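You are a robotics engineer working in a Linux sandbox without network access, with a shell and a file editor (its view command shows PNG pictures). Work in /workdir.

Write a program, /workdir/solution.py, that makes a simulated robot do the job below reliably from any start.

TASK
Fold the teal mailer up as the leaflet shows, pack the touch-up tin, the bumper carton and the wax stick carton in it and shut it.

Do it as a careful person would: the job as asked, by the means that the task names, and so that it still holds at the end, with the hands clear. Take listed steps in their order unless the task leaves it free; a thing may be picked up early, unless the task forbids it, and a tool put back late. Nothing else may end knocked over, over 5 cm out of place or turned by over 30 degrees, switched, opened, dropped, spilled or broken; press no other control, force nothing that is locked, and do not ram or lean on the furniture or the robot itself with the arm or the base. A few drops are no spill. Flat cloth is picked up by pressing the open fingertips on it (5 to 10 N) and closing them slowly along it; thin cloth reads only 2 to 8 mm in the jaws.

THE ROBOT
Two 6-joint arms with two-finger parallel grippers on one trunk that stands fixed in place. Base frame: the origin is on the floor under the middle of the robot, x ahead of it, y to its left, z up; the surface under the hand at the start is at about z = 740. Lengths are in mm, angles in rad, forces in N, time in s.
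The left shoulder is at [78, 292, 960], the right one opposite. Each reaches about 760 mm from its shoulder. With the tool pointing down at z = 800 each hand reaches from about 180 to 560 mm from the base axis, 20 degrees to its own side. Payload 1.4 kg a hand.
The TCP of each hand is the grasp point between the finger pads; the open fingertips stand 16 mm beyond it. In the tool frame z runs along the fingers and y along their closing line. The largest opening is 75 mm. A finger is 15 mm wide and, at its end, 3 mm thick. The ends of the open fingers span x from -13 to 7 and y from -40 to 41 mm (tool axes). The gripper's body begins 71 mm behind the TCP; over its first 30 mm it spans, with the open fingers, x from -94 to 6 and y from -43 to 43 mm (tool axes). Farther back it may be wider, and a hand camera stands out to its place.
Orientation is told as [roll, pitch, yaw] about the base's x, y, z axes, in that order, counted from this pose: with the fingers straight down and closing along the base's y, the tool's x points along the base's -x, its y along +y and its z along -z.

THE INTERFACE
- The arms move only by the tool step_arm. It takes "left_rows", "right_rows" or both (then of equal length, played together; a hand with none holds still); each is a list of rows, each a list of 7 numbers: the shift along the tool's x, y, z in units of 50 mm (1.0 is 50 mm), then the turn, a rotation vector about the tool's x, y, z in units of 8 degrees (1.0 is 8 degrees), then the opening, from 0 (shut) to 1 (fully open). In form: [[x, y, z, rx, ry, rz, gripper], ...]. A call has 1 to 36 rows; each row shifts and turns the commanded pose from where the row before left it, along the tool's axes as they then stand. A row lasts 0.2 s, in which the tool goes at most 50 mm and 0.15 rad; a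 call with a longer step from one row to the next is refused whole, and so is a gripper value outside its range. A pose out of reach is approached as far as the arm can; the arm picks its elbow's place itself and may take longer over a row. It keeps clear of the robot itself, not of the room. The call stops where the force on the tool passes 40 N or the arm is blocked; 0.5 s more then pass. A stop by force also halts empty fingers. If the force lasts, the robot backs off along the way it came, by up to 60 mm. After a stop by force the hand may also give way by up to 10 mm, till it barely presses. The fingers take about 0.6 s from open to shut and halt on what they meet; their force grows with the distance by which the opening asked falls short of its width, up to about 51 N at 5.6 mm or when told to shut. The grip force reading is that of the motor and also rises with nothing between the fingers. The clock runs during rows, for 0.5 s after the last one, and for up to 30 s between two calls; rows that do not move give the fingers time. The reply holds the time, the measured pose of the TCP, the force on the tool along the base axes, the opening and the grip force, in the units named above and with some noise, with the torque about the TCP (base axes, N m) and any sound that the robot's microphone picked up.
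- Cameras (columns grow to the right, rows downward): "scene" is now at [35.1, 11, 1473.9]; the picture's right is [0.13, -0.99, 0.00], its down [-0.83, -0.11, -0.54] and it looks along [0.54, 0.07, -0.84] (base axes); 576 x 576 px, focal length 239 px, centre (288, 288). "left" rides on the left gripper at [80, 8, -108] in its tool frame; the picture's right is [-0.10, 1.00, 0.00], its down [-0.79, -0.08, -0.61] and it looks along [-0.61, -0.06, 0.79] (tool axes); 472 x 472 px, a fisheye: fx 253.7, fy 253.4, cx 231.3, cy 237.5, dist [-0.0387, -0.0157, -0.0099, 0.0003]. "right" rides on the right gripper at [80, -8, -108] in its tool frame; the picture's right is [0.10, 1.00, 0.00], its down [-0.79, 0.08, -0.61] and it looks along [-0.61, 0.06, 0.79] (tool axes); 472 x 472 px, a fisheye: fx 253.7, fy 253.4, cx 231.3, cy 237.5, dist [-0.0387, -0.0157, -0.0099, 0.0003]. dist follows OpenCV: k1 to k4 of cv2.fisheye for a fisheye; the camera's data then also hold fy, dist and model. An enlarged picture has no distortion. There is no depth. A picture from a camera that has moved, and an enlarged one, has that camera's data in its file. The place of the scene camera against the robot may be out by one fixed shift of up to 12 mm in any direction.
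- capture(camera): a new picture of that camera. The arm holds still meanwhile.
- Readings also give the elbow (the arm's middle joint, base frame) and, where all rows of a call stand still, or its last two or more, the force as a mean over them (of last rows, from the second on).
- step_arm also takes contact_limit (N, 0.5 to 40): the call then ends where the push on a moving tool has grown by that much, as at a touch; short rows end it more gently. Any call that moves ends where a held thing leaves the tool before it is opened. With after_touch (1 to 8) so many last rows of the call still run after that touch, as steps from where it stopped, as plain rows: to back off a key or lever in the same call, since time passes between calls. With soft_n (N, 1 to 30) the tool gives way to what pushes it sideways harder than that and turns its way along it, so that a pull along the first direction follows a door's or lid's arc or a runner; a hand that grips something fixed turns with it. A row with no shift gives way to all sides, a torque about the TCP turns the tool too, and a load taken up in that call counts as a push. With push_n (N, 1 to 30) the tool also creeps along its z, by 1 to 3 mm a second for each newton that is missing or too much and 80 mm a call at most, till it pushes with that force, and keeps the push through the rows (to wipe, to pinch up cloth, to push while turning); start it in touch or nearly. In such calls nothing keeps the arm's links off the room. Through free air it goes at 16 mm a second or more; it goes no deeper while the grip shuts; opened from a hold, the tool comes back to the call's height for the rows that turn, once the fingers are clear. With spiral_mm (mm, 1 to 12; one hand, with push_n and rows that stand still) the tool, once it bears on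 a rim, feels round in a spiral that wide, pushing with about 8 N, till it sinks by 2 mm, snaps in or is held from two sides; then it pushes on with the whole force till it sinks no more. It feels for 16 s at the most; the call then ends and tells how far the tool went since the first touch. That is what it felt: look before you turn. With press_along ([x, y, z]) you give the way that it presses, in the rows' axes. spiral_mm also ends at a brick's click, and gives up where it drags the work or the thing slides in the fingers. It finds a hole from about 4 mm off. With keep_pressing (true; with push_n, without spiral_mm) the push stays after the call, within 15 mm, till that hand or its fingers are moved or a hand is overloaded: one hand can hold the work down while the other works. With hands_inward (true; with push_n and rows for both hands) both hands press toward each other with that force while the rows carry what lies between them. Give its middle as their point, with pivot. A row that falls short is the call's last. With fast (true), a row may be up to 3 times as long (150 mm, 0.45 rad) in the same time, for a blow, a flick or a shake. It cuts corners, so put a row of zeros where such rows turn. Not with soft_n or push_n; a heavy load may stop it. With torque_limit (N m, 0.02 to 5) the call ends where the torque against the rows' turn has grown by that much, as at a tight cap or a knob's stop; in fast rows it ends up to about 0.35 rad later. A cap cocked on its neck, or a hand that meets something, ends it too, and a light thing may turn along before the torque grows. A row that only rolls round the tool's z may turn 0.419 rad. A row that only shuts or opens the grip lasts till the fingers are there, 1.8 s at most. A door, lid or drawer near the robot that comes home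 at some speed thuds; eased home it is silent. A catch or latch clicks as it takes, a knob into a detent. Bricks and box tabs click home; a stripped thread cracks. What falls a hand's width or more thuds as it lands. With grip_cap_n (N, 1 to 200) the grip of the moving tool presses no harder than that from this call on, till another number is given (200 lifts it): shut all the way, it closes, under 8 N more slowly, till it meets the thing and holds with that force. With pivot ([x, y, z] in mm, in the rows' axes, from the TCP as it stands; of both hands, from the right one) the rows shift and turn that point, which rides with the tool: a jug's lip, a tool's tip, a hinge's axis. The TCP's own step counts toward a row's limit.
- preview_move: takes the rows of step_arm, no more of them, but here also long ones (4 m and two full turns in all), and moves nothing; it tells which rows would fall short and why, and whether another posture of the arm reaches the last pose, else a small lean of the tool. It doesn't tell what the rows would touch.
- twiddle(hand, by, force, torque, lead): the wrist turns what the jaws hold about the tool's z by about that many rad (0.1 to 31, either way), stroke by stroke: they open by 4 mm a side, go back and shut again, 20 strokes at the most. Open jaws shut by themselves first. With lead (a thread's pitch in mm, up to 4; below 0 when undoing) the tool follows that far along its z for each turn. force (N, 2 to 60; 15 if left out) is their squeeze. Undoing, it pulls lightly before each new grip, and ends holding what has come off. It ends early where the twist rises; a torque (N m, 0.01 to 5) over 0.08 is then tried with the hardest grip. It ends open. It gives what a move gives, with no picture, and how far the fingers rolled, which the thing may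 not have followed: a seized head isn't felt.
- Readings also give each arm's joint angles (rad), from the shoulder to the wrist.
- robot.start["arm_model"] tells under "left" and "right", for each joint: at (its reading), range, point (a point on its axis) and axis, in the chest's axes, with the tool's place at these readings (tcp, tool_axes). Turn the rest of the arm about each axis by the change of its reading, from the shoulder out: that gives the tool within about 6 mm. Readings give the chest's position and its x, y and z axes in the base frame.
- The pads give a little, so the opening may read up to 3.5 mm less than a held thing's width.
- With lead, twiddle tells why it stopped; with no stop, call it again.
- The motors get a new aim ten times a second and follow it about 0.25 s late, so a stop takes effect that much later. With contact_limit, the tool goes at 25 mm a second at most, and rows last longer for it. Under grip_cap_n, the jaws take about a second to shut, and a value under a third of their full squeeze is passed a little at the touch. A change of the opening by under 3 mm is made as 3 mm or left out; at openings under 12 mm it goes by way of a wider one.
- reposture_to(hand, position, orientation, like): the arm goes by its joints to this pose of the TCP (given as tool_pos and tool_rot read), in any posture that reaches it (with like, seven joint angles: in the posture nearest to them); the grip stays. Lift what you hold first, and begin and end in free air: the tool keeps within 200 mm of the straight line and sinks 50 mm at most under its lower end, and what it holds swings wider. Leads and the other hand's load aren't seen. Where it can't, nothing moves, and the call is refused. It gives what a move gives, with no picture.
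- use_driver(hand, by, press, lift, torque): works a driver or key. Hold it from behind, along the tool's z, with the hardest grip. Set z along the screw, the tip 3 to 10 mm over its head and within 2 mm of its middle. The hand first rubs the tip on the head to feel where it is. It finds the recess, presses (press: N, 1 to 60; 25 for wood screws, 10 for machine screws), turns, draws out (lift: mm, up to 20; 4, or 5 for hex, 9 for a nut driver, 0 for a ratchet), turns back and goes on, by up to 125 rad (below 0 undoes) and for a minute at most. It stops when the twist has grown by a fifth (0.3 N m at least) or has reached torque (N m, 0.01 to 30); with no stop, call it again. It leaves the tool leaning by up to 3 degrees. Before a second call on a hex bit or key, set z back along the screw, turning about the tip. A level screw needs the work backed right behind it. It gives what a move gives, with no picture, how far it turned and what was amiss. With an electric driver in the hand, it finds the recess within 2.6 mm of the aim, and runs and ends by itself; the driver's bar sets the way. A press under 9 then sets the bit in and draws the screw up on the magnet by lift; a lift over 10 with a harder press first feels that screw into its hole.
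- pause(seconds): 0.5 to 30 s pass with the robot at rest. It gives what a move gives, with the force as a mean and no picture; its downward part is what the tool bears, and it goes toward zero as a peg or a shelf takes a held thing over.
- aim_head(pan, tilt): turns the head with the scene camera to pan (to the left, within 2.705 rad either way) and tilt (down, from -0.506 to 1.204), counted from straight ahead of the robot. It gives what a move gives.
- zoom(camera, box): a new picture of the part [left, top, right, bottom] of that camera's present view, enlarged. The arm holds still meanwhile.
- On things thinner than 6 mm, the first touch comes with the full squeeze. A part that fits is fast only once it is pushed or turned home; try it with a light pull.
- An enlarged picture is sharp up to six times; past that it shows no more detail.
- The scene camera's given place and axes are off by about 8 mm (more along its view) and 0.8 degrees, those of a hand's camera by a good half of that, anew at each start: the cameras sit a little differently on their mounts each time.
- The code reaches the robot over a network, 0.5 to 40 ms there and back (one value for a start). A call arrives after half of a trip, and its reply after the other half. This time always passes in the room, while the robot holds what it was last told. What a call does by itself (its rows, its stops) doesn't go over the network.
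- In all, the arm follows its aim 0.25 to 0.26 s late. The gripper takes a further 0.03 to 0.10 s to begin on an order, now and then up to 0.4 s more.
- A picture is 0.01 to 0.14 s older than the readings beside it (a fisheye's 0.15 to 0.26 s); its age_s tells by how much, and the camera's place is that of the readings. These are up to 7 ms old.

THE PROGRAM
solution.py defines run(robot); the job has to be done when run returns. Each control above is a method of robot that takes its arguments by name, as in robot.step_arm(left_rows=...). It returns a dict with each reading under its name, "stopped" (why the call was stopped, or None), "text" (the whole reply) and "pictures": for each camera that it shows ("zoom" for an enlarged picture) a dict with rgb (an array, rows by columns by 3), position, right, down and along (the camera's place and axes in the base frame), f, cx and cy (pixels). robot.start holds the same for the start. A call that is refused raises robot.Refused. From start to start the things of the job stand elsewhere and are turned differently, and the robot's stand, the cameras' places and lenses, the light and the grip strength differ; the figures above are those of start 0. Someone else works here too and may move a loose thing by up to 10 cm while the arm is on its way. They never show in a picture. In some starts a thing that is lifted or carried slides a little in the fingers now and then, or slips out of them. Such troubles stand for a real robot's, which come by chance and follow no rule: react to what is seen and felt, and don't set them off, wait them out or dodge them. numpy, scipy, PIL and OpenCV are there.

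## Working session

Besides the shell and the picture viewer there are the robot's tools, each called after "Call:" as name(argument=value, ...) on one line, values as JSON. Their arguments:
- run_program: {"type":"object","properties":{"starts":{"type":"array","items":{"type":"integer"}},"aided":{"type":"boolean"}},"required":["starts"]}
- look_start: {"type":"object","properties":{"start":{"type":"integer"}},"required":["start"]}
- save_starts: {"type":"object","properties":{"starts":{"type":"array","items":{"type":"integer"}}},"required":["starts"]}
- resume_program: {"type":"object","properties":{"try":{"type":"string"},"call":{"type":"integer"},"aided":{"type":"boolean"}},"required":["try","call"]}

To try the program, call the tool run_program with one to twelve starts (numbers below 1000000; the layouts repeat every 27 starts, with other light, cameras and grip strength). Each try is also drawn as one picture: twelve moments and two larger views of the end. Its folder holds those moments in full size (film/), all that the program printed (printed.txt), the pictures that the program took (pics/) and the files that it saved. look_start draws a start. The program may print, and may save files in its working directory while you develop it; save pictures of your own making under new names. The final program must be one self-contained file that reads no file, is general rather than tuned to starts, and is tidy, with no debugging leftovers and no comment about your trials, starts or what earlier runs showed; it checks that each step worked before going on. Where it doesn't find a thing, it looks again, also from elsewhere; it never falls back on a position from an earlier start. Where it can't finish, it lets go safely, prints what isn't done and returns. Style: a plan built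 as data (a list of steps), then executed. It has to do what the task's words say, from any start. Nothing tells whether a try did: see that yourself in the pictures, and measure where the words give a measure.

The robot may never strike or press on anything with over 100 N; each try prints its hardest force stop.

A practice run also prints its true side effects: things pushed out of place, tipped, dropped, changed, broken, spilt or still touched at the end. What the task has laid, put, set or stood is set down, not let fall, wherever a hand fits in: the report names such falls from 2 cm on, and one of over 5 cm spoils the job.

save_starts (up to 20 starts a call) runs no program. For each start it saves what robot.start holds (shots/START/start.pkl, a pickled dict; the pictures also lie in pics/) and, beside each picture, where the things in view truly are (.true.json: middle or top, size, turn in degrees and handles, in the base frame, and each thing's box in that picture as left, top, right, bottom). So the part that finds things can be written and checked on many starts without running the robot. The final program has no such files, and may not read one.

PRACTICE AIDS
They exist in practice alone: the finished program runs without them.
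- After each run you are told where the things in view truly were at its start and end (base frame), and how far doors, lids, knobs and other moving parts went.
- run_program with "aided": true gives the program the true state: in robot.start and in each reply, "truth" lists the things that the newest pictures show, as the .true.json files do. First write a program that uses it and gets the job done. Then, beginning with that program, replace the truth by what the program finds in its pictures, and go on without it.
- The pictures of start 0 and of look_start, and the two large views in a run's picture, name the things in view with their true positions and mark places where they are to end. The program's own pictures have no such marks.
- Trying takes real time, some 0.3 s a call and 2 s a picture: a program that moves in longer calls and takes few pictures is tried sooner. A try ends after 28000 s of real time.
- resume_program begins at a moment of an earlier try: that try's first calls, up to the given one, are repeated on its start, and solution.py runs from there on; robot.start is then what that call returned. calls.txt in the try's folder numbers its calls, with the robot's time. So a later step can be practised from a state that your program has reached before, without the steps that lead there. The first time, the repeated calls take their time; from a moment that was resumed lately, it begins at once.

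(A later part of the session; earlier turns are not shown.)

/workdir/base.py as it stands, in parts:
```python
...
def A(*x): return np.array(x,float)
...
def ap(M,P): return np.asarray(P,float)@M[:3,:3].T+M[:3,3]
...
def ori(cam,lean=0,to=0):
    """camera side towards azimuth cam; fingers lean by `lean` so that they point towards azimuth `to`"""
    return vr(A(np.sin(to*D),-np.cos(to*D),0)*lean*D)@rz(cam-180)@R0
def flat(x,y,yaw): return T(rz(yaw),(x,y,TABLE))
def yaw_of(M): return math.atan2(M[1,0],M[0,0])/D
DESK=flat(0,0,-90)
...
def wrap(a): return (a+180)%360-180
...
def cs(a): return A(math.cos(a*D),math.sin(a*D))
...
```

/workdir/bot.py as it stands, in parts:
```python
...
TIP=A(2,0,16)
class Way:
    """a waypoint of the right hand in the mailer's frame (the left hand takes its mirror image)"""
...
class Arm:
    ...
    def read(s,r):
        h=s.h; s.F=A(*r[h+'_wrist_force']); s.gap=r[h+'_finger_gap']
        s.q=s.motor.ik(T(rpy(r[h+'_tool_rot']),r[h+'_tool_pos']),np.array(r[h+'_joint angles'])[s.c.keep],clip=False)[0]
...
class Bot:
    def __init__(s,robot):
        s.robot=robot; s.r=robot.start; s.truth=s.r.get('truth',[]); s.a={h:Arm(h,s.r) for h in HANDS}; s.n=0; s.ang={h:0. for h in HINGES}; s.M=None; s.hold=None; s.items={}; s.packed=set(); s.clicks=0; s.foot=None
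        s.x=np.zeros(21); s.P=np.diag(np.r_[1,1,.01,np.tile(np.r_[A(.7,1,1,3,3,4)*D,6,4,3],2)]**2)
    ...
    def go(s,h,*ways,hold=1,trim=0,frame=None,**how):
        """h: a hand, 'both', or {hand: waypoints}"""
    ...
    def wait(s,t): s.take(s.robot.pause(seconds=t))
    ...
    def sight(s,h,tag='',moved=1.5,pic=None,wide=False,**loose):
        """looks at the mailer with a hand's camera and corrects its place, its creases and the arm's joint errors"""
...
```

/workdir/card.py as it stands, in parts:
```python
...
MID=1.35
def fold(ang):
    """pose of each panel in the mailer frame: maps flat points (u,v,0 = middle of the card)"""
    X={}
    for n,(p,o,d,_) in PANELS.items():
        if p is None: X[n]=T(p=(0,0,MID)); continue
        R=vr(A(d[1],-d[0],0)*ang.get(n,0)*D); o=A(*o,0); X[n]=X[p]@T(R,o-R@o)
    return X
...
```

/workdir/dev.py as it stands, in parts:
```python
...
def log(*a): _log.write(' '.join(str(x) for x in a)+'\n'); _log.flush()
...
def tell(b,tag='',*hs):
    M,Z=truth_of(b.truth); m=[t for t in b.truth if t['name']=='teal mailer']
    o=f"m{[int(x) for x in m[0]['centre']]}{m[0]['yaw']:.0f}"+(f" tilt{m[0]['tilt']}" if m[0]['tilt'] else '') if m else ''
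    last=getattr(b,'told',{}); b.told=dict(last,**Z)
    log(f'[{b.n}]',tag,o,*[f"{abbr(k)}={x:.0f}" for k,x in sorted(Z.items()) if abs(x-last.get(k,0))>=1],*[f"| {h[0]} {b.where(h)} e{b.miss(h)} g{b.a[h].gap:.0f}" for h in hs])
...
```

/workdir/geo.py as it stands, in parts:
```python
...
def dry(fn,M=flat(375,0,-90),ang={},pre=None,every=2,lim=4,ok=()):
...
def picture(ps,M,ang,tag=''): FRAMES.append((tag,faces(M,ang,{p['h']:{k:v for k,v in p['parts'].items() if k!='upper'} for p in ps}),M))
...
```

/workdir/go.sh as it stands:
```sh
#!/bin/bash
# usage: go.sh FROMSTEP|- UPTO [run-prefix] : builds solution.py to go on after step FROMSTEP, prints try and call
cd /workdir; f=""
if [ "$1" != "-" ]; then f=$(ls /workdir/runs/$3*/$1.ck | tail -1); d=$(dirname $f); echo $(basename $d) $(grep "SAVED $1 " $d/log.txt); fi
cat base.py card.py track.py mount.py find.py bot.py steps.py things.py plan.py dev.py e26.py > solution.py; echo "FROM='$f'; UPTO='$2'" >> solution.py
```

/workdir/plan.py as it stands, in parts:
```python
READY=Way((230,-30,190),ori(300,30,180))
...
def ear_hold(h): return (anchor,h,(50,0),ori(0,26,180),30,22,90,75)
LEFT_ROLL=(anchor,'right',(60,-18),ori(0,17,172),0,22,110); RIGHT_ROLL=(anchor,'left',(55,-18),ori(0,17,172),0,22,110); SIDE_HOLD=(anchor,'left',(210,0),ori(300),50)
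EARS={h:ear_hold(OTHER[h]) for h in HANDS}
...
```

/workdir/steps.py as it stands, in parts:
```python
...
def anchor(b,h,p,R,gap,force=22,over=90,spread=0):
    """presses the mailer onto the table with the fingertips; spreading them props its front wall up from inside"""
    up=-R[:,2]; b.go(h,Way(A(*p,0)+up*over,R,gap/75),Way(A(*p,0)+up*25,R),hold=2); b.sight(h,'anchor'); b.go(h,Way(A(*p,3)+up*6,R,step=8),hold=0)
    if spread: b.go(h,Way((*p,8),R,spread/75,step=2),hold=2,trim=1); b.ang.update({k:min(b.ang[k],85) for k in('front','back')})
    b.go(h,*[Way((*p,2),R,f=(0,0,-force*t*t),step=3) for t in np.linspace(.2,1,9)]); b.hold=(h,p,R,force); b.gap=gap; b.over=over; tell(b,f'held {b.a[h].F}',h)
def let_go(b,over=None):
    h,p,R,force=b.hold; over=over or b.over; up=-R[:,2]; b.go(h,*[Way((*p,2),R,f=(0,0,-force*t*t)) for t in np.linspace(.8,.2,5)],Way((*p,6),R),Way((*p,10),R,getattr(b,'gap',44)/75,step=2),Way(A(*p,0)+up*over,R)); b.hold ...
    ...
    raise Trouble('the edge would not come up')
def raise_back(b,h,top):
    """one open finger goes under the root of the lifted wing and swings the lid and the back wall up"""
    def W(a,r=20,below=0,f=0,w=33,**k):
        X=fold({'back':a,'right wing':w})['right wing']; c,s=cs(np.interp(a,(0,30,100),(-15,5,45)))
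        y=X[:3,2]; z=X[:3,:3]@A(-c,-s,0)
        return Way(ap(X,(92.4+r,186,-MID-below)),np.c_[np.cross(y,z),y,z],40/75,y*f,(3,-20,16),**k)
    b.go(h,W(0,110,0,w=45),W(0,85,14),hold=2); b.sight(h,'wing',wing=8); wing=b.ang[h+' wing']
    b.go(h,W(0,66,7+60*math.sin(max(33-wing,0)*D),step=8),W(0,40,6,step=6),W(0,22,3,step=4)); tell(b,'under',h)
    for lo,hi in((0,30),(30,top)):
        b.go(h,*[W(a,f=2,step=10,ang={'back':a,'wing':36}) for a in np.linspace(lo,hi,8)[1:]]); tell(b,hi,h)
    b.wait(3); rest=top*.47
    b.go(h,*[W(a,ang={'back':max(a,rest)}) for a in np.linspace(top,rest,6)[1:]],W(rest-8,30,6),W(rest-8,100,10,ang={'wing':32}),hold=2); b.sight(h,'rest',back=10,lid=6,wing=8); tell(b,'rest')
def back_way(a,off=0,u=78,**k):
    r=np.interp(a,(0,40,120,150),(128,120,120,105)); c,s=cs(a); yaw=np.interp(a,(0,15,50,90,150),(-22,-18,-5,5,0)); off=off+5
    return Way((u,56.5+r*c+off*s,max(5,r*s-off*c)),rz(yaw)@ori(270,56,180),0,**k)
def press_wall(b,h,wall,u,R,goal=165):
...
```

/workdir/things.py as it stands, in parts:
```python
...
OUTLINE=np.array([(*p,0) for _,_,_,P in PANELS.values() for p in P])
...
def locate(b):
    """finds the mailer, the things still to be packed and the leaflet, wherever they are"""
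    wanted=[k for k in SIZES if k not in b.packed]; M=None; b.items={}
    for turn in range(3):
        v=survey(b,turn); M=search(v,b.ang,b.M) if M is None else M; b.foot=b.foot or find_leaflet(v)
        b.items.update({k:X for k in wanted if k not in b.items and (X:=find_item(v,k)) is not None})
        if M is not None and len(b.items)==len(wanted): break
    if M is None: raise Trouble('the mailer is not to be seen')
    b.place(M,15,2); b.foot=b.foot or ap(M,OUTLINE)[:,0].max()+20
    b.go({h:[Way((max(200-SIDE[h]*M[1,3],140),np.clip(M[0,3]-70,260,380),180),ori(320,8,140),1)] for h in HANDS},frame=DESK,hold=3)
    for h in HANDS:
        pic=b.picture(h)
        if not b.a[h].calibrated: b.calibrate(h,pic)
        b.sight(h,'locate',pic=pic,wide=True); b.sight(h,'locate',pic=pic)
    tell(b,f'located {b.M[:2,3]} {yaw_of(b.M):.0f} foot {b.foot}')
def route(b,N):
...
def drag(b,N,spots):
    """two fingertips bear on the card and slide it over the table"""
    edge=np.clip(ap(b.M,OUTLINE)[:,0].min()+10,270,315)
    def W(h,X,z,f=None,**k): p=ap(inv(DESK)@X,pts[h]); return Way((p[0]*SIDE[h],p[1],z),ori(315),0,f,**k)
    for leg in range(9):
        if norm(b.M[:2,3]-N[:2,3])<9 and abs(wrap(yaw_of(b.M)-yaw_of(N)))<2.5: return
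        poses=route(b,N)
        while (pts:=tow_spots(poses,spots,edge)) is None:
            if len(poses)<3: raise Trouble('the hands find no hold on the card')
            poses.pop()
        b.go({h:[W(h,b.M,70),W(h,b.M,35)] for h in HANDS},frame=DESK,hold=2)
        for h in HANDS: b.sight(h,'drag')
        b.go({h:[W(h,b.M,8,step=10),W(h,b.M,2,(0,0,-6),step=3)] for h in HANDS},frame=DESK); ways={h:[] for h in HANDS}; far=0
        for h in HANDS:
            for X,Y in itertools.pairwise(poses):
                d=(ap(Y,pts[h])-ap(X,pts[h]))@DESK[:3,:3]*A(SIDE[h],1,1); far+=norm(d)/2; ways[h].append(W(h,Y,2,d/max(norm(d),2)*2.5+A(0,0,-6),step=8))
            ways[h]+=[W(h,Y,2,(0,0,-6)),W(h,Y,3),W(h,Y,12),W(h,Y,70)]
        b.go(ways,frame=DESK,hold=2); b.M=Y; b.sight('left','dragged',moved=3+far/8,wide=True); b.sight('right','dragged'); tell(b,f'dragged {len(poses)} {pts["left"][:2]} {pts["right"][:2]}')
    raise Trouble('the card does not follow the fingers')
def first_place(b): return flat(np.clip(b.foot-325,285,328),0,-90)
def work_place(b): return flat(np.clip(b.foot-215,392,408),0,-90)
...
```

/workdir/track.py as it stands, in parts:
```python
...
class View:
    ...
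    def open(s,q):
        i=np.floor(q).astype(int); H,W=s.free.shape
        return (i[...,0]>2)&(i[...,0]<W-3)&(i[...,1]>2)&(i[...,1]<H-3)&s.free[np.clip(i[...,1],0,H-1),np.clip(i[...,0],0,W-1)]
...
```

```bash
cd /workdir; python3 - <<'E'
s=open('things.py').read()
s=s.replace("""            ways[h]+=[W(h,Y,2,(0,0,-6)),W(h,Y,3),W(h,Y,12),W(h,Y,70)]
        b.go(ways,frame=DESK,hold=2); b.M=Y;""","""        b.go(ways,frame=DESK,hold=2); pull={h:ways[h][-1].f for h in HANDS}
        for tug in range(4):
            lag={h:(ap(b.a[h].want,TIP)-ap(b.a[h].now,TIP))@DESK[:3,:3]*A(SIDE[h],1,0) for h in HANDS}; log('lag',*lag.values())
            if max(map(norm,lag.values()))<3.5: break
            pull={h:np.clip(pull[h]+.25*lag[h],-6,6) for h in HANDS}; b.go({h:[W(h,Y,2,pull[h])] for h in HANDS},frame=DESK,hold=2)
        b.go({h:[W(h,Y,2,(0,0,-6)),W(h,Y,3),W(h,Y,12),W(h,Y,70)] for h in HANDS},frame=DESK,hold=2); b.M=Y;""")
s=s.replace("if norm(b.M[:2,3]-N[:2,3])<9 and abs(wrap(yaw_of(b.M)-yaw_of(N)))<2.5: return","if norm(b.M[:2,3]-N[:2,3])<7+leg and abs(wrap(yaw_of(b.M)-yaw_of(N)))<2+leg/2: return")
s=s.replace("    edge=np.clip(ap(b.M,OUTLINE)[:,0].min()+10,270,315)\n","    edge=np.clip(b.edge+10,270,315)\n")
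s=s.replace("flat(np.clip(b.foot-325,285,328),0,-90)","flat(max(min(np.clip(b.edge+28,305,328),b.foot-322),285),0,-90)")
s=s.replace("    tell(b,f'located","    b.edge=b.edge or ap(b.M,OUTLINE)[:,0].min()\n    tell(b,f'located")
open('things.py','w').write(s)
s=open('bot.py').read().replace("s.foot=None","s.foot=s.edge=None"); open('bot.py','w').write(s)
s=open('steps.py').read()
s=s.replace("b.go(h,*[W(a,f=2,step=10,ang={'back':a,'wing':36}) for a","b.go(h,*[W(a,np.interp(a,(0,18),(20,-4)),f=2,step=10,ang={'back':a,'wing':36}) for a")
s=s.replace("b.go(h,*[W(a,ang={'back':max(a,rest)}) for a in np.linspace(top,rest,6)[1:]],W(rest-8,30,6)","b.go(h,*[W(a,-4,ang={'back':max(a,rest)}) for a in np.linspace(top,rest,6)[1:]],W(rest-8,-4,6),W(rest-8,30,6)")
open('steps.py','w').write(s)
E
sed -i 's/(210,0),ori(300),50/(210,0),ori(270),50/' plan.py
cat > sum.sh <<'E'
#!/bin/bash
# usage: sum.sh RUN [tail]
for d in /workdir/runs/$1*; do echo "### $(basename $d): $(grep -E '^(==|!!|TROU)' $d/log.txt | sed 's/^== //' | cut -c1-140 | tr '\n' ' ' | sed 's/^find drag1 room wing raise drag2/../')"; grep -v UNRE $d/log.txt | tail -${2:-4} | cut -c1-200; done
E
chmod +x sum.sh; ./go.sh - end
```

```text
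(no output)
```

Call:
run_program(starts=[6,11,12], aided=true)

```text
start 6: the program ran to its end; ended at 242 s after 144 calls; force stops 0; side effects: kit box is still touched; picture: runs/085_start6/film.png
truly, at the start (base frame, mm): teal mailer middle [474.0, -93.0, 741.0], turned 34.0 degrees; touch-up tin middle [476.0, 261.0, 751.0], turned 165.0 degrees; teal mailer inside top [472.0, -90.0, 743.0], turned 34.0 degrees; bumper carton middle [509.0, -363.0, 750.0], turned -17.0 degrees; wax stick carton middle [647.0, -328.0, 749.0], turned -174.0 degrees; teal mailer tuck flap middle [326.0, 128.0, 741.0], turned to -0.0 degrees (shut 90.0, open 0.0); teal mailer lid middle [374.0, 57.0, 741.0], turned to -0.0 degrees (shut 90.0, open 0.0); teal mailer left lid wing middle [276.0, -8.0, 741.0], turned to 0.0 degrees (shut 90.0, open 0.0); teal mailer left inner wall middle [297.0, -211.0, 741.0], turned to 0.0 degrees (shut 90.0, open 0.0); teal mailer left wall top middle [328.0, -191.0, 741.0], turned to 0.0 degrees (shut 90.0, open 0.0); teal mailer back wall middle [423.0, -17.0, 741.0], turned to -0.0 degrees (shut 90.0, open 0.0); teal mailer left outer wall middle [359.0, -170.0, 741.0], turned to -0.0 degrees (shut 90.0, open 0.0); teal mailer right lid wing middle [472.0, 122.0, 741.0], turned to 0.0 degrees (shut 90.0, open 0.0); teal mailer left front ear middle [420.0, -237.0, 741.0], turned to -0.0 degrees (shut 90.0, open 0.0); teal mailer left back ear middle [320.0, -88.0, 741.0], turned to 0.0 degrees (shut 90.0, open 0.0); teal mailer right back ear middle [528.0, 51.0, 741.0], turned to 0.0 degrees (shut 90.0, open 0.0)
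truly, at the end (base frame, mm): teal mailer middle [315.0, -6.0, 741.0], turned -88.0 degrees; touch-up tin middle [552.0, 332.0, 751.0], turned 172.0 degrees; teal mailer inside top [319.0, -6.0, 743.0], turned -88.0 degrees; bumper carton middle [527.0, -383.0, 750.0], turned -10.0 degrees; wax stick carton middle [647.0, -328.0, 749.0], turned -174.0 degrees; teal mailer left outer wall middle [310.0, 132.0, 741.0], turned to 0.0 degrees (shut 90.0, open 0.0); teal mailer left front ear middle [221.0, 116.0, 742.0], turned to 0.1 degrees (shut 90.0, open 0.0); teal mailer front wall middle [224.0, -9.0, 742.0], turned to 0.1 degrees (shut 90.0, open 0.0); teal mailer left wall top middle [308.0, 170.0, 742.0], turned to -0.0 degrees (shut 90.0, open 0.0); teal mailer left back ear middle [399.0, 123.0, 749.0], turned to 0.1 degrees (shut 90.0, open 0.0); teal mailer back wall middle [405.0, -2.0, 750.0], turned to 13.8 degrees (shut 90.0, open 0.0); teal mailer right lid wing middle [492.0, -110.0, 786.0], turned to 41.8 degrees (shut 90.0, open 0.0); teal mailer left inner wall middle [307.0, 207.0, 742.0], turned to -0.0 degrees (shut 90.0, open 0.0); teal mailer right back ear middle [408.0, -127.0, 749.0], turned to 0.1 degrees (shut 90.0, open 0.0); teal mailer right wall top middle [322.0, -181.0, 742.0], turned to 0.6 degrees (shut 90.0, open 0.0); teal mailer right inner wall middle [323.0, -219.0, 742.0], turned to -0.0 degrees (shut 90.0, open 0.0)
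truly, parts that move: teal mailer tuck flap turns from 90 (shut) to 0 (open) degrees: -0 at the start, -0 to 0.1 on the way, 0.1 at the end; teal mailer lid turns from 90 (shut) to 0 (open) degrees: -0 at the start, -0 to 7.9 on the way, 7.9 at the end; teal mailer left lid wing turns from 90 (shut) to 0 (open) degrees: 0 at the start, -0.1 to 0.1 on the way, 0 at the end; teal mailer left inner wall turns from 90 (shut) to 0 (open) degrees: 0 at the start, 0 to 0 on the way, -0 at the end; teal mailer left wall top turns from 90 (shut) to 0 (open) degrees: 0 at the start, 0 to 0 on the way, -0 at the end; teal mailer back wall turns from 90 (shut) to 0 (open) degrees: -0 at the start, -0 to 15.1 on the way, 13.8 at the end; teal mailer left outer wall turns from 90 (shut) to 0 (open) degrees: -0 at the start, -0 to -0 on the way, 0 at the end; teal mailer right lid wing turns from 90 (shut) to 0 (open) degrees: 0 at the start, 0 to 61.8 on the way, 41.8 at the end

start 11: the program ran to its end; ended at 212 s after 130 calls; force stops 0; side effects: kit box is still touched; picture: runs/085_start11/film.png
truly, at the start (base frame, mm): teal mailer middle [264.0, 10.0, 741.0], turned -65.0 degrees; touch-up tin middle [365.0, 314.0, 751.0], turned 30.0 degrees; teal mailer inside top [267.0, 12.0, 743.0], turned -65.0 degrees; bumper carton middle [282.0, -309.0, 750.0], turned -162.0 degrees; wax stick carton middle [519.0, -268.0, 749.0], turned 126.0 degrees; teal mailer back wall middle [346.0, 49.0, 741.0], turned to -0.0 degrees (shut 90.0, open 0.0); teal mailer right inner wall middle [354.0, -183.0, 741.0], turned to 0.0 degrees (shut 90.0, open 0.0); teal mailer right wall top middle [338.0, -149.0, 741.0], turned to 0.0 degrees (shut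 90.0, open 0.0); teal mailer left back ear middle [292.0, 161.0, 741.0], turned to 0.0 degrees (shut 90.0, open 0.0); teal mailer lid middle [427.0, 87.0, 741.0], turned to -0.0 degrees (shut 90.0, open 0.0); teal mailer right outer wall middle [322.0, -115.0, 741.0], turned to -0.0 degrees (shut 90.0, open 0.0); teal mailer right front ear middle [236.0, -141.0, 741.0], turned to -0.0 degrees (shut 90.0, open 0.0); teal mailer left lid wing middle [377.0, 193.0, 741.0], turned to 0.0 degrees (shut 90.0, open 0.0); teal mailer left outer wall middle [205.0, 135.0, 741.0], turned to -0.0 degrees (shut 90.0, open 0.0); teal mailer left wall top middle [189.0, 169.0, 741.0], turned to 0.0 degrees (shut 90.0, open 0.0); teal mailer right back ear middle [398.0, -65.0, 741.0], turned to 0.0 degrees (shut 90.0, open 0.0)
truly, at the end (base frame, mm): teal mailer middle [296.0, 2.0, 741.0], turned -88.0 degrees; touch-up tin middle [377.0, 460.0, 751.0], turned 32.0 degrees; teal mailer inside top [300.0, 2.0, 743.0], turned -88.0 degrees; bumper carton middle [386.0, -452.0, 750.0], turned 153.0 degrees; wax stick carton middle [541.0, -372.0, 749.0], turned 171.0 degrees; teal mailer left outer wall middle [291.0, 140.0, 741.0], turned to 0.0 degrees (shut 90.0, open 0.0); teal mailer front wall middle [205.0, -2.0, 742.0], turned to 0.1 degrees (shut 90.0, open 0.0); teal mailer left front ear middle [202.0, 123.0, 742.0], turned to 0.0 degrees (shut 90.0, open 0.0); teal mailer left wall top middle [289.0, 178.0, 742.0], turned to -0.0 degrees (shut 90.0, open 0.0); teal mailer left back ear middle [381.0, 131.0, 742.0], turned to 0.1 degrees (shut 90.0, open 0.0); teal mailer back wall middle [387.0, 6.0, 742.0], turned to 1.0 degrees (shut 90.0, open 0.0); teal mailer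 left inner wall middle [288.0, 215.0, 742.0], turned to -0.0 degrees (shut 90.0, open 0.0); teal mailer right back ear middle [391.0, -119.0, 742.0], turned to 0.0 degrees (shut 90.0, open 0.0); teal mailer right lid wing middle [481.0, -102.0, 759.0], turned to 39.7 degrees (shut 90.0, open 0.0); teal mailer right wall top middle [303.0, -174.0, 742.0], turned to 0.4 degrees (shut 90.0, open 0.0); teal mailer right inner wall middle [305.0, -211.0, 742.0], turned to -0.0 degrees (shut 90.0, open 0.0)
truly, parts that move: teal mailer back wall turns from 90 (shut) to 0 (open) degrees: -0 at the start, -0 to 13.8 on the way, 1 at the end; teal mailer right inner wall turns from 90 (shut) to 0 (open) degrees: 0 at the start, 0 to 0 on the way, -0 at the end; teal mailer right wall top turns from 90 (shut) to 0 (open) degrees: 0 at the start, 0 to 0.5 on the way, 0.4 at the end; teal mailer left back ear turns from 90 (shut) to 0 (open) degrees: 0 at the start, 0 to 0.1 on the way, 0.1 at the end; teal mailer lid turns from 90 (shut) to 0 (open) degrees: -0 at the start, -0 to 7.3 on the way, 7.3 at the end; teal mailer right outer wall turns from 90 (shut) to 0 (open) degrees: -0 at the start, -0 to -0 on the way, 0 at the end; teal mailer right front ear turns from 90 (shut) to 0 (open) degrees: -0 at the start, -0 to -0 on the way, 0 at the end; teal mailer left lid wing turns from 90 (shut) to 0 (open) degrees: 0 at the start, -0.1 to 0.1 on the way, 0 at the end

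start 12: the program ran to its end; ended at 203 s after 118 calls; force stops 0; side effects: kit box is still touched; picture: runs/085_start12/film.png
truly, at the start (base frame, mm): teal mailer middle [433.0, 77.0, 741.0], turned -55.0 degrees; touch-up tin middle [694.0, 330.0, 751.0], turned -61.0 degrees; teal mailer inside top [436.0, 79.0, 743.0], turned -55.0 degrees; bumper carton middle [468.0, -335.0, 750.0], turned 161.0 degrees; wax stick carton middle [651.0, -54.0, 749.0], turned -43.0 degrees; teal mailer left outer wall middle [353.0, 189.0, 741.0], turned to -0.0 degrees (shut 90.0, open 0.0); teal mailer left wall top middle [331.0, 220.0, 741.0], turned to 0.0 degrees (shut 90.0, open 0.0); teal mailer right front ear middle [432.0, -77.0, 741.0], turned to -0.0 degrees (shut 90.0, open 0.0); teal mailer left inner wall middle [310.0, 251.0, 741.0], turned to 0.0 degrees (shut 90.0, open 0.0); teal mailer front wall middle [359.0, 24.0, 741.0], turned to 0.0 degrees (shut 90.0, open 0.0); teal mailer left front ear middle [288.0, 127.0, 741.0], turned to -0.0 degrees (shut 90.0, open 0.0); teal mailer left back ear middle [434.0, 230.0, 741.0], turned to 0.0 degrees (shut 90.0, open 0.0); teal mailer right outer wall middle [513.0, -36.0, 741.0], turned to -0.0 degrees (shut 90.0, open 0.0); teal mailer back wall middle [507.0, 129.0, 741.0], turned to -0.0 degrees (shut 90.0, open 0.0); teal mailer left lid wing middle [512.0, 277.0, 741.0], turned to 0.0 degrees (shut 90.0, open 0.0); teal mailer right wall top middle [535.0, -67.0, 741.0], turned to 0.0 degrees (shut 90.0, open 0.0)
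truly, at the end (base frame, mm): teal mailer middle [313.0, -1.0, 741.0], turned -88.0 degrees; touch-up tin middle [694.0, 330.0, 751.0], turned -61.0 degrees; teal mailer inside top [317.0, 0.0, 743.0], turned -88.0 degrees; bumper carton middle [567.0, -337.0, 750.0], turned 176.0 degrees; wax stick carton middle [499.0, -429.0, 749.0], turned -89.0 degrees; teal mailer left outer wall middle [307.0, 137.0, 742.0], turned to 0.0 degrees (shut 90.0, open 0.0); teal mailer front wall middle [223.0, -4.0, 742.0], turned to 0.0 degrees (shut 90.0, open 0.0); teal mailer left front ear middle [218.0, 121.0, 741.0], turned to 0.0 degrees (shut 90.0, open 0.0); teal mailer left wall top middle [306.0, 175.0, 742.0], turned to 0.1 degrees (shut 90.0, open 0.0); teal mailer back wall middle [403.0, 3.0, 752.0], turned to 17.6 degrees (shut 90.0, open 0.0); teal mailer left back ear middle [396.0, 128.0, 752.0], turned to 0.1 degrees (shut 90.0, open 0.0); teal mailer right lid wing middle [488.0, -104.0, 795.0], turned to 41.7 degrees (shut 90.0, open 0.0); teal mailer right back ear middle [406.0, -122.0, 752.0], turned to 0.0 degrees (shut 90.0, open 0.0); teal mailer left inner wall middle [304.0, 212.0, 742.0], turned to -0.0 degrees (shut 90.0, open 0.0); teal mailer right wall top middle [321.0, -176.0, 742.0], turned to 0.5 degrees (shut 90.0, open 0.0); teal mailer right inner wall middle [322.0, -213.0, 742.0], turned to -0.0 degrees (shut 90.0, open 0.0)
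truly, parts that move: teal mailer left outer wall turns from 90 (shut) to 0 (open) degrees: -0 at the start, -0 to -0 on the way, 0 at the end; teal mailer left wall top turns from 90 (shut) to 0 (open) degrees: 0 at the start, 0 to 0.1 on the way, 0.1 at the end; teal mailer right front ear turns from 90 (shut) to 0 (open) degrees: -0 at the start, -0 to -0 on the way, 0 at the end; teal mailer left inner wall turns from 90 (shut) to 0 (open) degrees: 0 at the start, 0 to 0 on the way, -0 at the end; teal mailer front wall turns from 90 (shut) to 0 (open) degrees: 0 at the start, 0 to 0 on the way, 0 at the end; teal mailer left front ear turns from 90 (shut) to 0 (open) degrees: -0 at the start, -0 to -0 on the way, 0 at the end; teal mailer left back ear turns from 90 (shut) to 0 (open) degrees: 0 at the start, 0 to 0.1 on the way, 0.1 at the end; teal mailer right outer wall turns from 90 (shut) to 0 (open) degrees: -0 at the start, -0 to -0 on the way, 0 at the end
```

```bash
cd /workdir; ./sum.sh 085 12; grep -h -E '^lag|\] dragged' runs/085_start11/log.txt
```

```text
### 085_start11: find drag1 room wing raise TROUBLE not done: raise 
[114] bend 30 m[294, 3, 742]-88 rw=30
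SAVED wing 115
== raise
[120] see l anchor 273 0.99 [ 2.4  2.3 -2.1]
[122] held [-6.2  1.3 26.8] m[295, 2, 741]-88 | l [62.8 -6.1 -2.1] e[ 2.8 -6.1 -4.1] g0
[124] see r wing 166 0.73 [-2.  -1.5  0.6]
[125] under m[296, 2, 741]-88 | r [113.3 184.5  10. ] e[ 0.  -1.5  0.3] g40
[126] 30 m[296, 2, 741]-88 back=14 lid=7 rw=73 | r [ 95.5 171.   58.9] e[ 5.7  0.7 -4.3] g40
[127] 108 m[296, 2, 741]-88 back=1 | r [ 86.    8.9 118.8] e[ -3.8 -10.8  -6.8] g40
[130] see r rest 226 0.8 [ 0.4 -1.3 -1. ]
[130] rest m[296, 2, 741]-88 rw=40
TROUBLE not done: raise
### 085_start12: find drag1 room wing raise TROUBLE not done: raise 
[102] bend 33 m[310, 0, 742]-88 rw=33
SAVED wing 103
== raise
[108] see l anchor 275 0.99 [ 3.9  3.3 -1.5]
[110] held [-7.3  3.2 27.1] m[312, -1, 741]-88 | l [64.  -6.7 -2.8] e[ 4.  -6.7 -4.8] g0
[112] see r wing 180 0.74 [-0.6 -3.3 -0. ]
[113] under m[312, -1, 741]-88 | r [113.2 184.3   9.7] e[-0.  -1.7  0.1] g40
[114] 30 m[313, -1, 741]-88 back=15 lid=8 rw=64 | r [ 97.2 171.8  58.5] e[ 7.4  1.5 -4.8] g40
[115] 108 m[313, 0, 741]-88 back=18 | r [ 85.3   7.5 119.4] e[ -4.4 -12.1  -6.2] g40
[118] see r rest 222 0.82 [ 1.4 -1.5 -0.4]
[118] rest m[313, -1, 741]-88 rw=42
TROUBLE not done: raise
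### 085_start6: find drag1 room wing raise TROUBLE not done: raise 
[128] bend 29 m[312, -5, 742]-88 rw=29
SAVED wing 129
== raise
[134] see l anchor 275 0.97 [ 4.1  2.3 -2.8]
[136] held [-6.6  3.  29. ] m[314, -6, 741]-88 | l [64.  -5.4 -1.6] e[ 4.  -5.4 -3.6] g0
[138] see r wing 178 0.85 [-2.  -0.6  0.7]
[139] under m[314, -6, 741]-88 | r [113.5 185.4   8.8] e[ 0.3 -0.6 -0.9] g40
[140] 30 m[315, -6, 741]-88 back=15 lid=8 rw=62 | r [ 97.3 173.8  59.1] e[ 7.5  3.5 -4.1] g40
[141] 108 m[315, -6, 741]-88 back=14 | r [ 85.    9.8 118.5] e[-4.8 -9.8 -7. ] g40
[144] see r rest 191 0.82 [ 0.7 -2.3  0. ] rw:32/42
[144] rest m[315, -6, 741]-88 rw=42
TROUBLE not done: raise
lag [-2.8  8.8 -0. ] [ 0.1 -4.6 -0. ]
lag [ 1.8 -2.7 -0. ] [-1.4 -1.5 -0. ]
[14] dragged 6 [-125.   90.] [160.  30.] m[288, 1, 742]-84
lag [-5.   8.8 -0. ] [-1.  -1.8 -0. ]
lag [ 2.6 -8.1 -0. ] [-1.3 -0.  -0. ]
lag [ 3.1 -8.3 -0. ] [-1.2  0.1 -0. ]
lag [ 3.1 -7.6 -0. ] [-1.1  0.1 -0. ]
[26] dragged 3 [-125.   90.] [160.  30.] m[294, 3, 742]-88
```

```bash
cd /workdir; python3 - <<'E'
s=open('steps.py').read()
a=s.index("def raise_back"); e=s.index("def back_way")
s=s[:a]+'''def raise_back(b,h,top):
    """takes the lifted wing lightly between the fingers and swings the lid and the back wall up by it"""
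    def W(a,r=24,below=0,gap=3,f=0,w=33,**k):
        X=fold({'back':a-min(a/3,5),'lid':min(a/3,5),'right wing':w})['right wing']; c,s=cs(np.interp(a,(0,30,100),(-15,5,45)))
        y=X[:3,2]; z=X[:3,:3]@A(-c,-s,0)
        return Way(ap(X,(92.4+r,186,-MID-below)),np.c_[np.cross(y,z),y,z],gap/75*(gap>3),y*f,(3,-gap/2,16),**k)
    b.go(h,W(0,110,0,40,w=45),W(0,85,14,40),hold=2); b.sight(h,'wing',wing=8); wing=b.ang[h+' wing']
    b.go(h,W(0,66,7+60*math.sin(max(33-wing,0)*D),40,step=8),W(0,40,6,40,step=6),W(0,24,3,40,step=4),W(0,24,3,26),W(0,24,3,12)); tell(b,'under',h)
    b.go(h,W(0),hold=6,grip_cap_n=12); b.picture(h); tell(b,'pinched',h)
    for lo,hi in((0,30),(30,top)):
        b.go(h,*[W(a,f=2,step=10,ang={'back':a,'wing':33}) for a in np.linspace(lo,hi,8)[1:]]); b.picture(h); tell(b,hi,h)
    b.wait(3); rest=top*.47
    b.go(h,*[W(a,ang={'back':a}) for a in np.linspace(top,rest,6)[1:]]); b.go(h,W(rest,24,6,20),W(rest,24,12,36),hold=2,grip_cap_n=200)
    b.go(h,W(rest,100,14,40,ang={'wing':32}),hold=2); b.sight(h,'rest',back=10,lid=6,wing=8); tell(b,'rest')
'''+s[e:]
open('steps.py','w').write(s)
E
sed -i 's/pull\[h\]+.25\*lag/pull[h]+.15*lag/' things.py
cat > d20.py <<'E'
import geo; from geo import *
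for x in(285,325):
    def fn(b):
        b.go('both',READY); anchor(b,'left',(60,0),ori(0,31,120),0); raise_back(b,'right',108); b.go('right',READY); let_go(b); b.go('both',READY)
    dry(fn,flat(x,0,-90),{'right wing':30},pre=park,ok=('wing','base'))
E
python3 d20.py; ./go.sh wing end 085_start11
```

```text
see anchor body l=-7
held [-0.1  0.8 -0.3] body l=-17
see wing body l=-17
under body l=-17
pinched body l=-17
30 r:f+1/rw=2 r:f-1/rw=3 body l=-17
108 r:f+1/rw=-3 r:f-1/rw=3 body l=-17 body r=29
see rest r:f+1/rw=-2 r:f-1/rw=4 body l=-17
end body l=-17
see anchor body l=32
held [-0.1  0.8 -0.3] body l=17
see wing body l=17
under body l=17
pinched body l=17
30 r:f+1/rw=2 r:f-1/rw=3 body l=17
108 r:f+1/rw=-3 r:f-1/rw=3 body l=17
see rest r:f+1/rw=-2 r:f-1/rw=4 body l=17
end body l=17
085_start11 SAVED wing 115
```

```bash
cd /workdir; sed -i "s/ori(0,31,120)/ori(0,27,134)/; s/'right',108/'right',104/" plan.py d20.py; python3 d20.py | grep -E '^(104|end)'; ./go.sh wing end 085_start11
```

```text
104 r:f+1/rw=-2 r:f-1/rw=3 body l=-8
end body l=-8
104 r:f+1/rw=-2 r:f-1/rw=3 body l=25
end body l=25
085_start11 SAVED wing 115
```

Call:
resume_program(try="085_start11", call=115, aided=true)

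```text
start 11: the program ran to its end; ended at 389 s after 134 calls; force stops 0; side effects: kit box is still touched; picture: runs/086_start11/film.png
truly, at the start (base frame, mm): teal mailer middle [264.0, 10.0, 741.0], turned -65.0 degrees; touch-up tin middle [365.0, 314.0, 751.0], turned 30.0 degrees; teal mailer inside top [267.0, 12.0, 743.0], turned -65.0 degrees; bumper carton middle [282.0, -309.0, 750.0], turned -162.0 degrees; wax stick carton middle [519.0, -268.0, 749.0], turned 126.0 degrees; teal mailer back wall middle [346.0, 49.0, 741.0], turned to -0.0 degrees (shut 90.0, open 0.0); teal mailer right inner wall middle [354.0, -183.0, 741.0], turned to 0.0 degrees (shut 90.0, open 0.0); teal mailer right wall top middle [338.0, -149.0, 741.0], turned to 0.0 degrees (shut 90.0, open 0.0); teal mailer left back ear middle [292.0, 161.0, 741.0], turned to 0.0 degrees (shut 90.0, open 0.0); teal mailer lid middle [427.0, 87.0, 741.0], turned to -0.0 degrees (shut 90.0, open 0.0); teal mailer right outer wall middle [322.0, -115.0, 741.0], turned to -0.0 degrees (shut 90.0, open 0.0); teal mailer right front ear middle [236.0, -141.0, 741.0], turned to -0.0 degrees (shut 90.0, open 0.0); teal mailer left lid wing middle [377.0, 193.0, 741.0], turned to 0.0 degrees (shut 90.0, open 0.0); teal mailer left outer wall middle [205.0, 135.0, 741.0], turned to -0.0 degrees (shut 90.0, open 0.0); teal mailer left wall top middle [189.0, 169.0, 741.0], turned to 0.0 degrees (shut 90.0, open 0.0); teal mailer right back ear middle [398.0, -65.0, 741.0], turned to 0.0 degrees (shut 90.0, open 0.0)
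truly, at the end (base frame, mm): teal mailer middle [412.0, 9.0, 741.0], turned -82.0 degrees; teal mailer inside top [416.0, 10.0, 743.0], turned -82.0 degrees; teal mailer right front ear middle [342.0, -127.0, 742.0], turned to 0.1 degrees (shut 90.0, open 0.0); teal mailer front wall middle [323.0, -4.0, 741.0], turned to 0.0 degrees (shut 90.0, open 0.0); teal mailer left outer wall middle [392.0, 146.0, 742.0], turned to 0.0 degrees (shut 90.0, open 0.0); teal mailer back wall middle [473.0, 18.0, 776.0], turned to 82.7 degrees (shut 90.0, open 0.0); teal mailer left back ear middle [472.0, 138.0, 772.0], turned to -42.2 degrees (shut 90.0, open 0.0); teal mailer left front ear middle [305.0, 120.0, 742.0], turned to 1.2 degrees (shut 90.0, open 0.0); teal mailer left wall top middle [387.0, 183.0, 742.0], turned to -0.3 degrees (shut 90.0, open 0.0); teal mailer lid middle [485.0, 20.0, 864.0], turned to -0.8 degrees (shut 90.0, open 0.0); teal mailer left lid wing middle [467.0, 136.0, 864.0], turned to -0.0 degrees (shut 90.0, open 0.0); teal mailer right outer wall middle [433.0, -127.0, 742.0], turned to 0.1 degrees (shut 90.0, open 0.0); teal mailer left inner wall middle [381.0, 220.0, 742.0], turned to 0.4 degrees (shut 90.0, open 0.0); teal mailer right wall top middle [438.0, -165.0, 742.0], turned to -0.1 degrees (shut 90.0, open 0.0); teal mailer right back ear middle [506.0, -97.0, 772.0], turned to -42.0 degrees (shut 90.0, open 0.0); teal mailer right inner wall middle [444.0, -201.0, 742.0], turned to 0.1 degrees (shut 90.0, open 0.0)
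truly, parts that move: teal mailer back wall turns from 90 (shut) to 0 (open) degrees: -0 at the start, -0 to 162.2 on the way, 82.7 at the end; teal mailer right inner wall turns from 90 (shut) to 0 (open) degrees: 0 at the start, 0 to 0.2 on the way, 0.1 at the end; teal mailer right wall top turns from 90 (shut) to 0 (open) degrees: 0 at the start, -0.2 to 0.5 on the way, -0.1 at the end; teal mailer left back ear turns from 90 (shut) to 0 (open) degrees: 0 at the start, -77.6 to 0.1 on the way, -42.2 at the end; teal mailer lid turns from 90 (shut) to 0 (open) degrees: -0 at the start, -1.1 to 8.3 on the way, -0.8 at the end; teal mailer right outer wall turns from 90 (shut) to 0 (open) degrees: -0 at the start, -0 to 0.2 on the way, 0.1 at the end; teal mailer right front ear turns from 90 (shut) to 0 (open) degrees: -0 at the start, -0 to 0.1 on the way, 0.1 at the end; teal mailer left lid wing turns from 90 (shut) to 0 (open) degrees: 0 at the start, -0.1 to 0.1 on the way, -0 at the end
```

```bash
cd /workdir; ./sum.sh 086 0; grep -v -E 'UNRE|SAVED' runs/086*/log.txt | cut -c1-150 | head -90
```

```text
### 086_start11: raise drag2 back lean frontlift TROUBLE the edge would not come up 
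== raise
[120] see l anchor 270 0.99 [ 1.4  1.9 -1.9]
[122] held [-6.2  1.1 27.5] m[295, 2, 741]-88 | l [63.1 -7.2 -2.5] e[ 3.1 -7.2 -4.5] g0
[124] see r wing 188 0.86 [-2.2 -0.8  0.7]
[125] under m[296, 2, 741]-88 | r [115.3 185.4  10.5] e[ 0.4 -0.6 -0.2] g12
[127] pinched m[296, 2, 741]-88 rw=33 | r [113.8 186.9  13.6] e[0.5 0.9 0.3] g2
[129] 30 m[296, 2, 741]-88 back=22 lid=6 | r [113.  164.2  68.8] e[-0.3 -1.2 -2.3] g2
[131] 104 m[296, 2, 741]-88 back=95 lid=8 rw=35 | r [119.   19.2 123.2] e[ 5.7 -0.2 -2.1] g2
[136] see r rest 246 0.89 [ 0.  -0.9 -1.2]
[136] rest m[296, 2, 741]-88 back=43 rw=31
== drag2
[141] see l drag 180 0.94 [-0.3  0.2  1.8]
[142] see r drag 186 0.93 [2.3 0.6 0.8]
lag [-1.9  3.7  0. ] [-1.2  1.6  0. ]
lag [-1.8  1.9 -0. ] [-1.   0.3  0. ]
[147] see l dragged 210 0.95 [-2.  13.1 -0.1]
[148] see r dragged 201 0.95 [-3.7  0.2 -0.5]
[148] dragged 7 [-200.   25.] [200.  25.] m[388, 4, 742]-89
[150] see l drag 178 0.97 [0.5 0.8 0.5]
[151] see r drag 179 0.96 [2.2 1.4 0.6]
lag [-5.5  8.4 -0. ] [-3.   3.1 -0. ]
lag [-3.9 -1.2 -0. ] [-2.8  0.9 -0. ]
lag [-3.5 -1.4 -0. ] [-2.4  0.2 -0. ]
lag [-2.8 -1.6 -0. ] [-2.1 -0.2 -0. ]
[158] see l dragged 193 0.95 [-1.8 -0.3 -0.7]
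[159] see r dragged 186 0.95 [-3.2 -0.3 -0.6]
[159] dragged 3 [-200.  -25.] [200. -25.] m[400, 4, 742]-89
== back
[162] see l anchor 152 0.98 [-0.6 -0.2  1.4]
[164] held [-2.7  0.3 26.3] m[400, 4, 742]-89 back=40 | l [213.2  -2.9   1. ] e[ 3.2 -2.9 -1. ] g50
[166] see r lid 201 0.87 [ 1.  -3.1 -0.2]
[168] 100 m[400, 4, 742]-89 back=95 lfe=1 lid=3 | r [ 79.8  45.  118.6] e[ 1.8  4.4 -0.5] g0
[170] 114 m[400, 4, 742]-89 back=111 | r [ 73.9  12.1 109.4] e[-4.1 -2.2  2.3] g0
[172] 131 m[400, 4, 742]-89 back=129 | r [58.6 -8.6 79.1] e[-3.4 -3.3  0.3] g0
[174] 139 m[400, 4, 741]-89 back=134 | r [44.5 -2.3 61.8] e[-3.5 -1.7  5.5] g0
[176] 142 m[400, 4, 741]-89 back=136 lid=1 rbe=-1 | r [38.1 12.9 53.6] e[-1.9  0.6 12.7] g0
[177] 153 m[400, 4, 741]-89 back=149 lbe=-29 rbe=-29 | r [39.8 -1.1 33.5] e[ -0.2 -10.4   1.1] g0
[179] 25.5 160 [ 1.3  0.4 18. ] m[400, 4, 741]-89 back=156 lbe=-52 rbe=-52 | r [40.2 -4.9 26.5] e[  0.2 -13.1  -4.2] g0
[181] 26.5 167 [ 1.8  0.8 16. ] m[400, 4, 741]-89 back=162 lbe=-76 rbe=-76 | r [40.4 -7.7 19.6] e[  0.4 -15.9 -11.1] g0
[187] see r rest 199 0.97 [-1.7  5.9  2.2]
[187] rest m[399, 4, 742]-89 lbe=-43 rbe=-43
== lean
[189] see r wing 257 0.96 [ 2.2  0.3 -4.1]
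[191] pushed m[399, 5, 746]-89 back=74 li=2 lo=-3 lt=2 lid=-1 rw=23 | r [111.3  82.3 128.8] e[-2.7 -1.   0. ] g0
[193] see r rest 301 0.96 [ 0.  -0.8 -2.1]
[193] rest m[399, 4, 742]-89 li=1 lo=-0 lt=-0
== frontlift
[198] see l anchor 177 0.92 [ 3.8  3.1 -2.2]
[200] held [-2.8  4.4 27.3] m[400, 4, 741]-89 back=82 | l [ 48.4 -10.8  -1.4] e[ 6.4 -2.8 -3.4] g0
[203] see r lift 113 0.99 [5.5 1.1 0.6]
[203] bend 0 m[400, 4, 741]-89
[205] in m[402, 5, 741]-88 | r [  75.7 -117.4    1.6] e[3.7 7.9 2.1] g40
[208] 14 m[402, 5, 741]-88 | r [ 60.2 -83.   32. ] e[-11.8  40.4  14.6] g40
[211] see r lift 113 0.97 [-4.7 -5.9 -0.6]
[211] bend 0 m[402, 5, 741]-88
[213] in m[403, 5, 741]-87 | r [  74.4 -120.4    0.9] e[2.4 4.9 1.5] g40
[216] 14 m[404, 5, 741]-87 | r [ 59.9 -82.3  31.5] e[-12.1  41.1  14.3] g40
[219] see r lift 114 0.97 [-1.9 -3.2 -0.1]
[219] bend 0 m[404, 5, 741]-87
[221] in m[405, 6, 741]-86 | r [  74.5 -120.7    0.7] e[2.5 4.6 1.3] g40
[224] 14 m[406, 6, 741]-86 | r [ 61.3 -82.8  30.5] e[-10.7  40.5  13.2] g40
[227] see r lift 115 0.97 [-2.4 -2.7 -0. ]
[227] bend 0 m[406, 6, 741]-86
[229] in m[407, 7, 741]-85 | r [  75.1 -119.6    0.8] e[3.1 5.7 1.5] g40
[232] 14 m[408, 7, 741]-84 | r [ 56.  -79.3  32.4] e[-16.   44.1  15.2] g40
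[235] see r lift 115 0.99 [-2.8 -3.7 -0.2]
[235] bend 1 m[408, 7, 741]-84
[237] in m[409, 8, 741]-84 | r [  74.5 -120.     0.7] e[2.5 5.3 0.7] g40
[240] 14 m[410, 8, 741]-83 | r [ 59.8 -82.5  31.9] e[-12.2  40.8  14.4] g40
[243] see r lift 114 1.0 [-1.9 -3.6 -0. ]
[243] bend 0 m[410, 8, 741]-83
[245] in m[412, 9, 741]-82 | r [  73.6 -118.6    0.5] e[1.6 6.7 1.4] g40
[248] 14 m[412, 9, 741]-82 | r [ 58.5 -79.8  31.5] e[-13.5  43.6  14.4] g40
TROUBLE the edge would not come up
```

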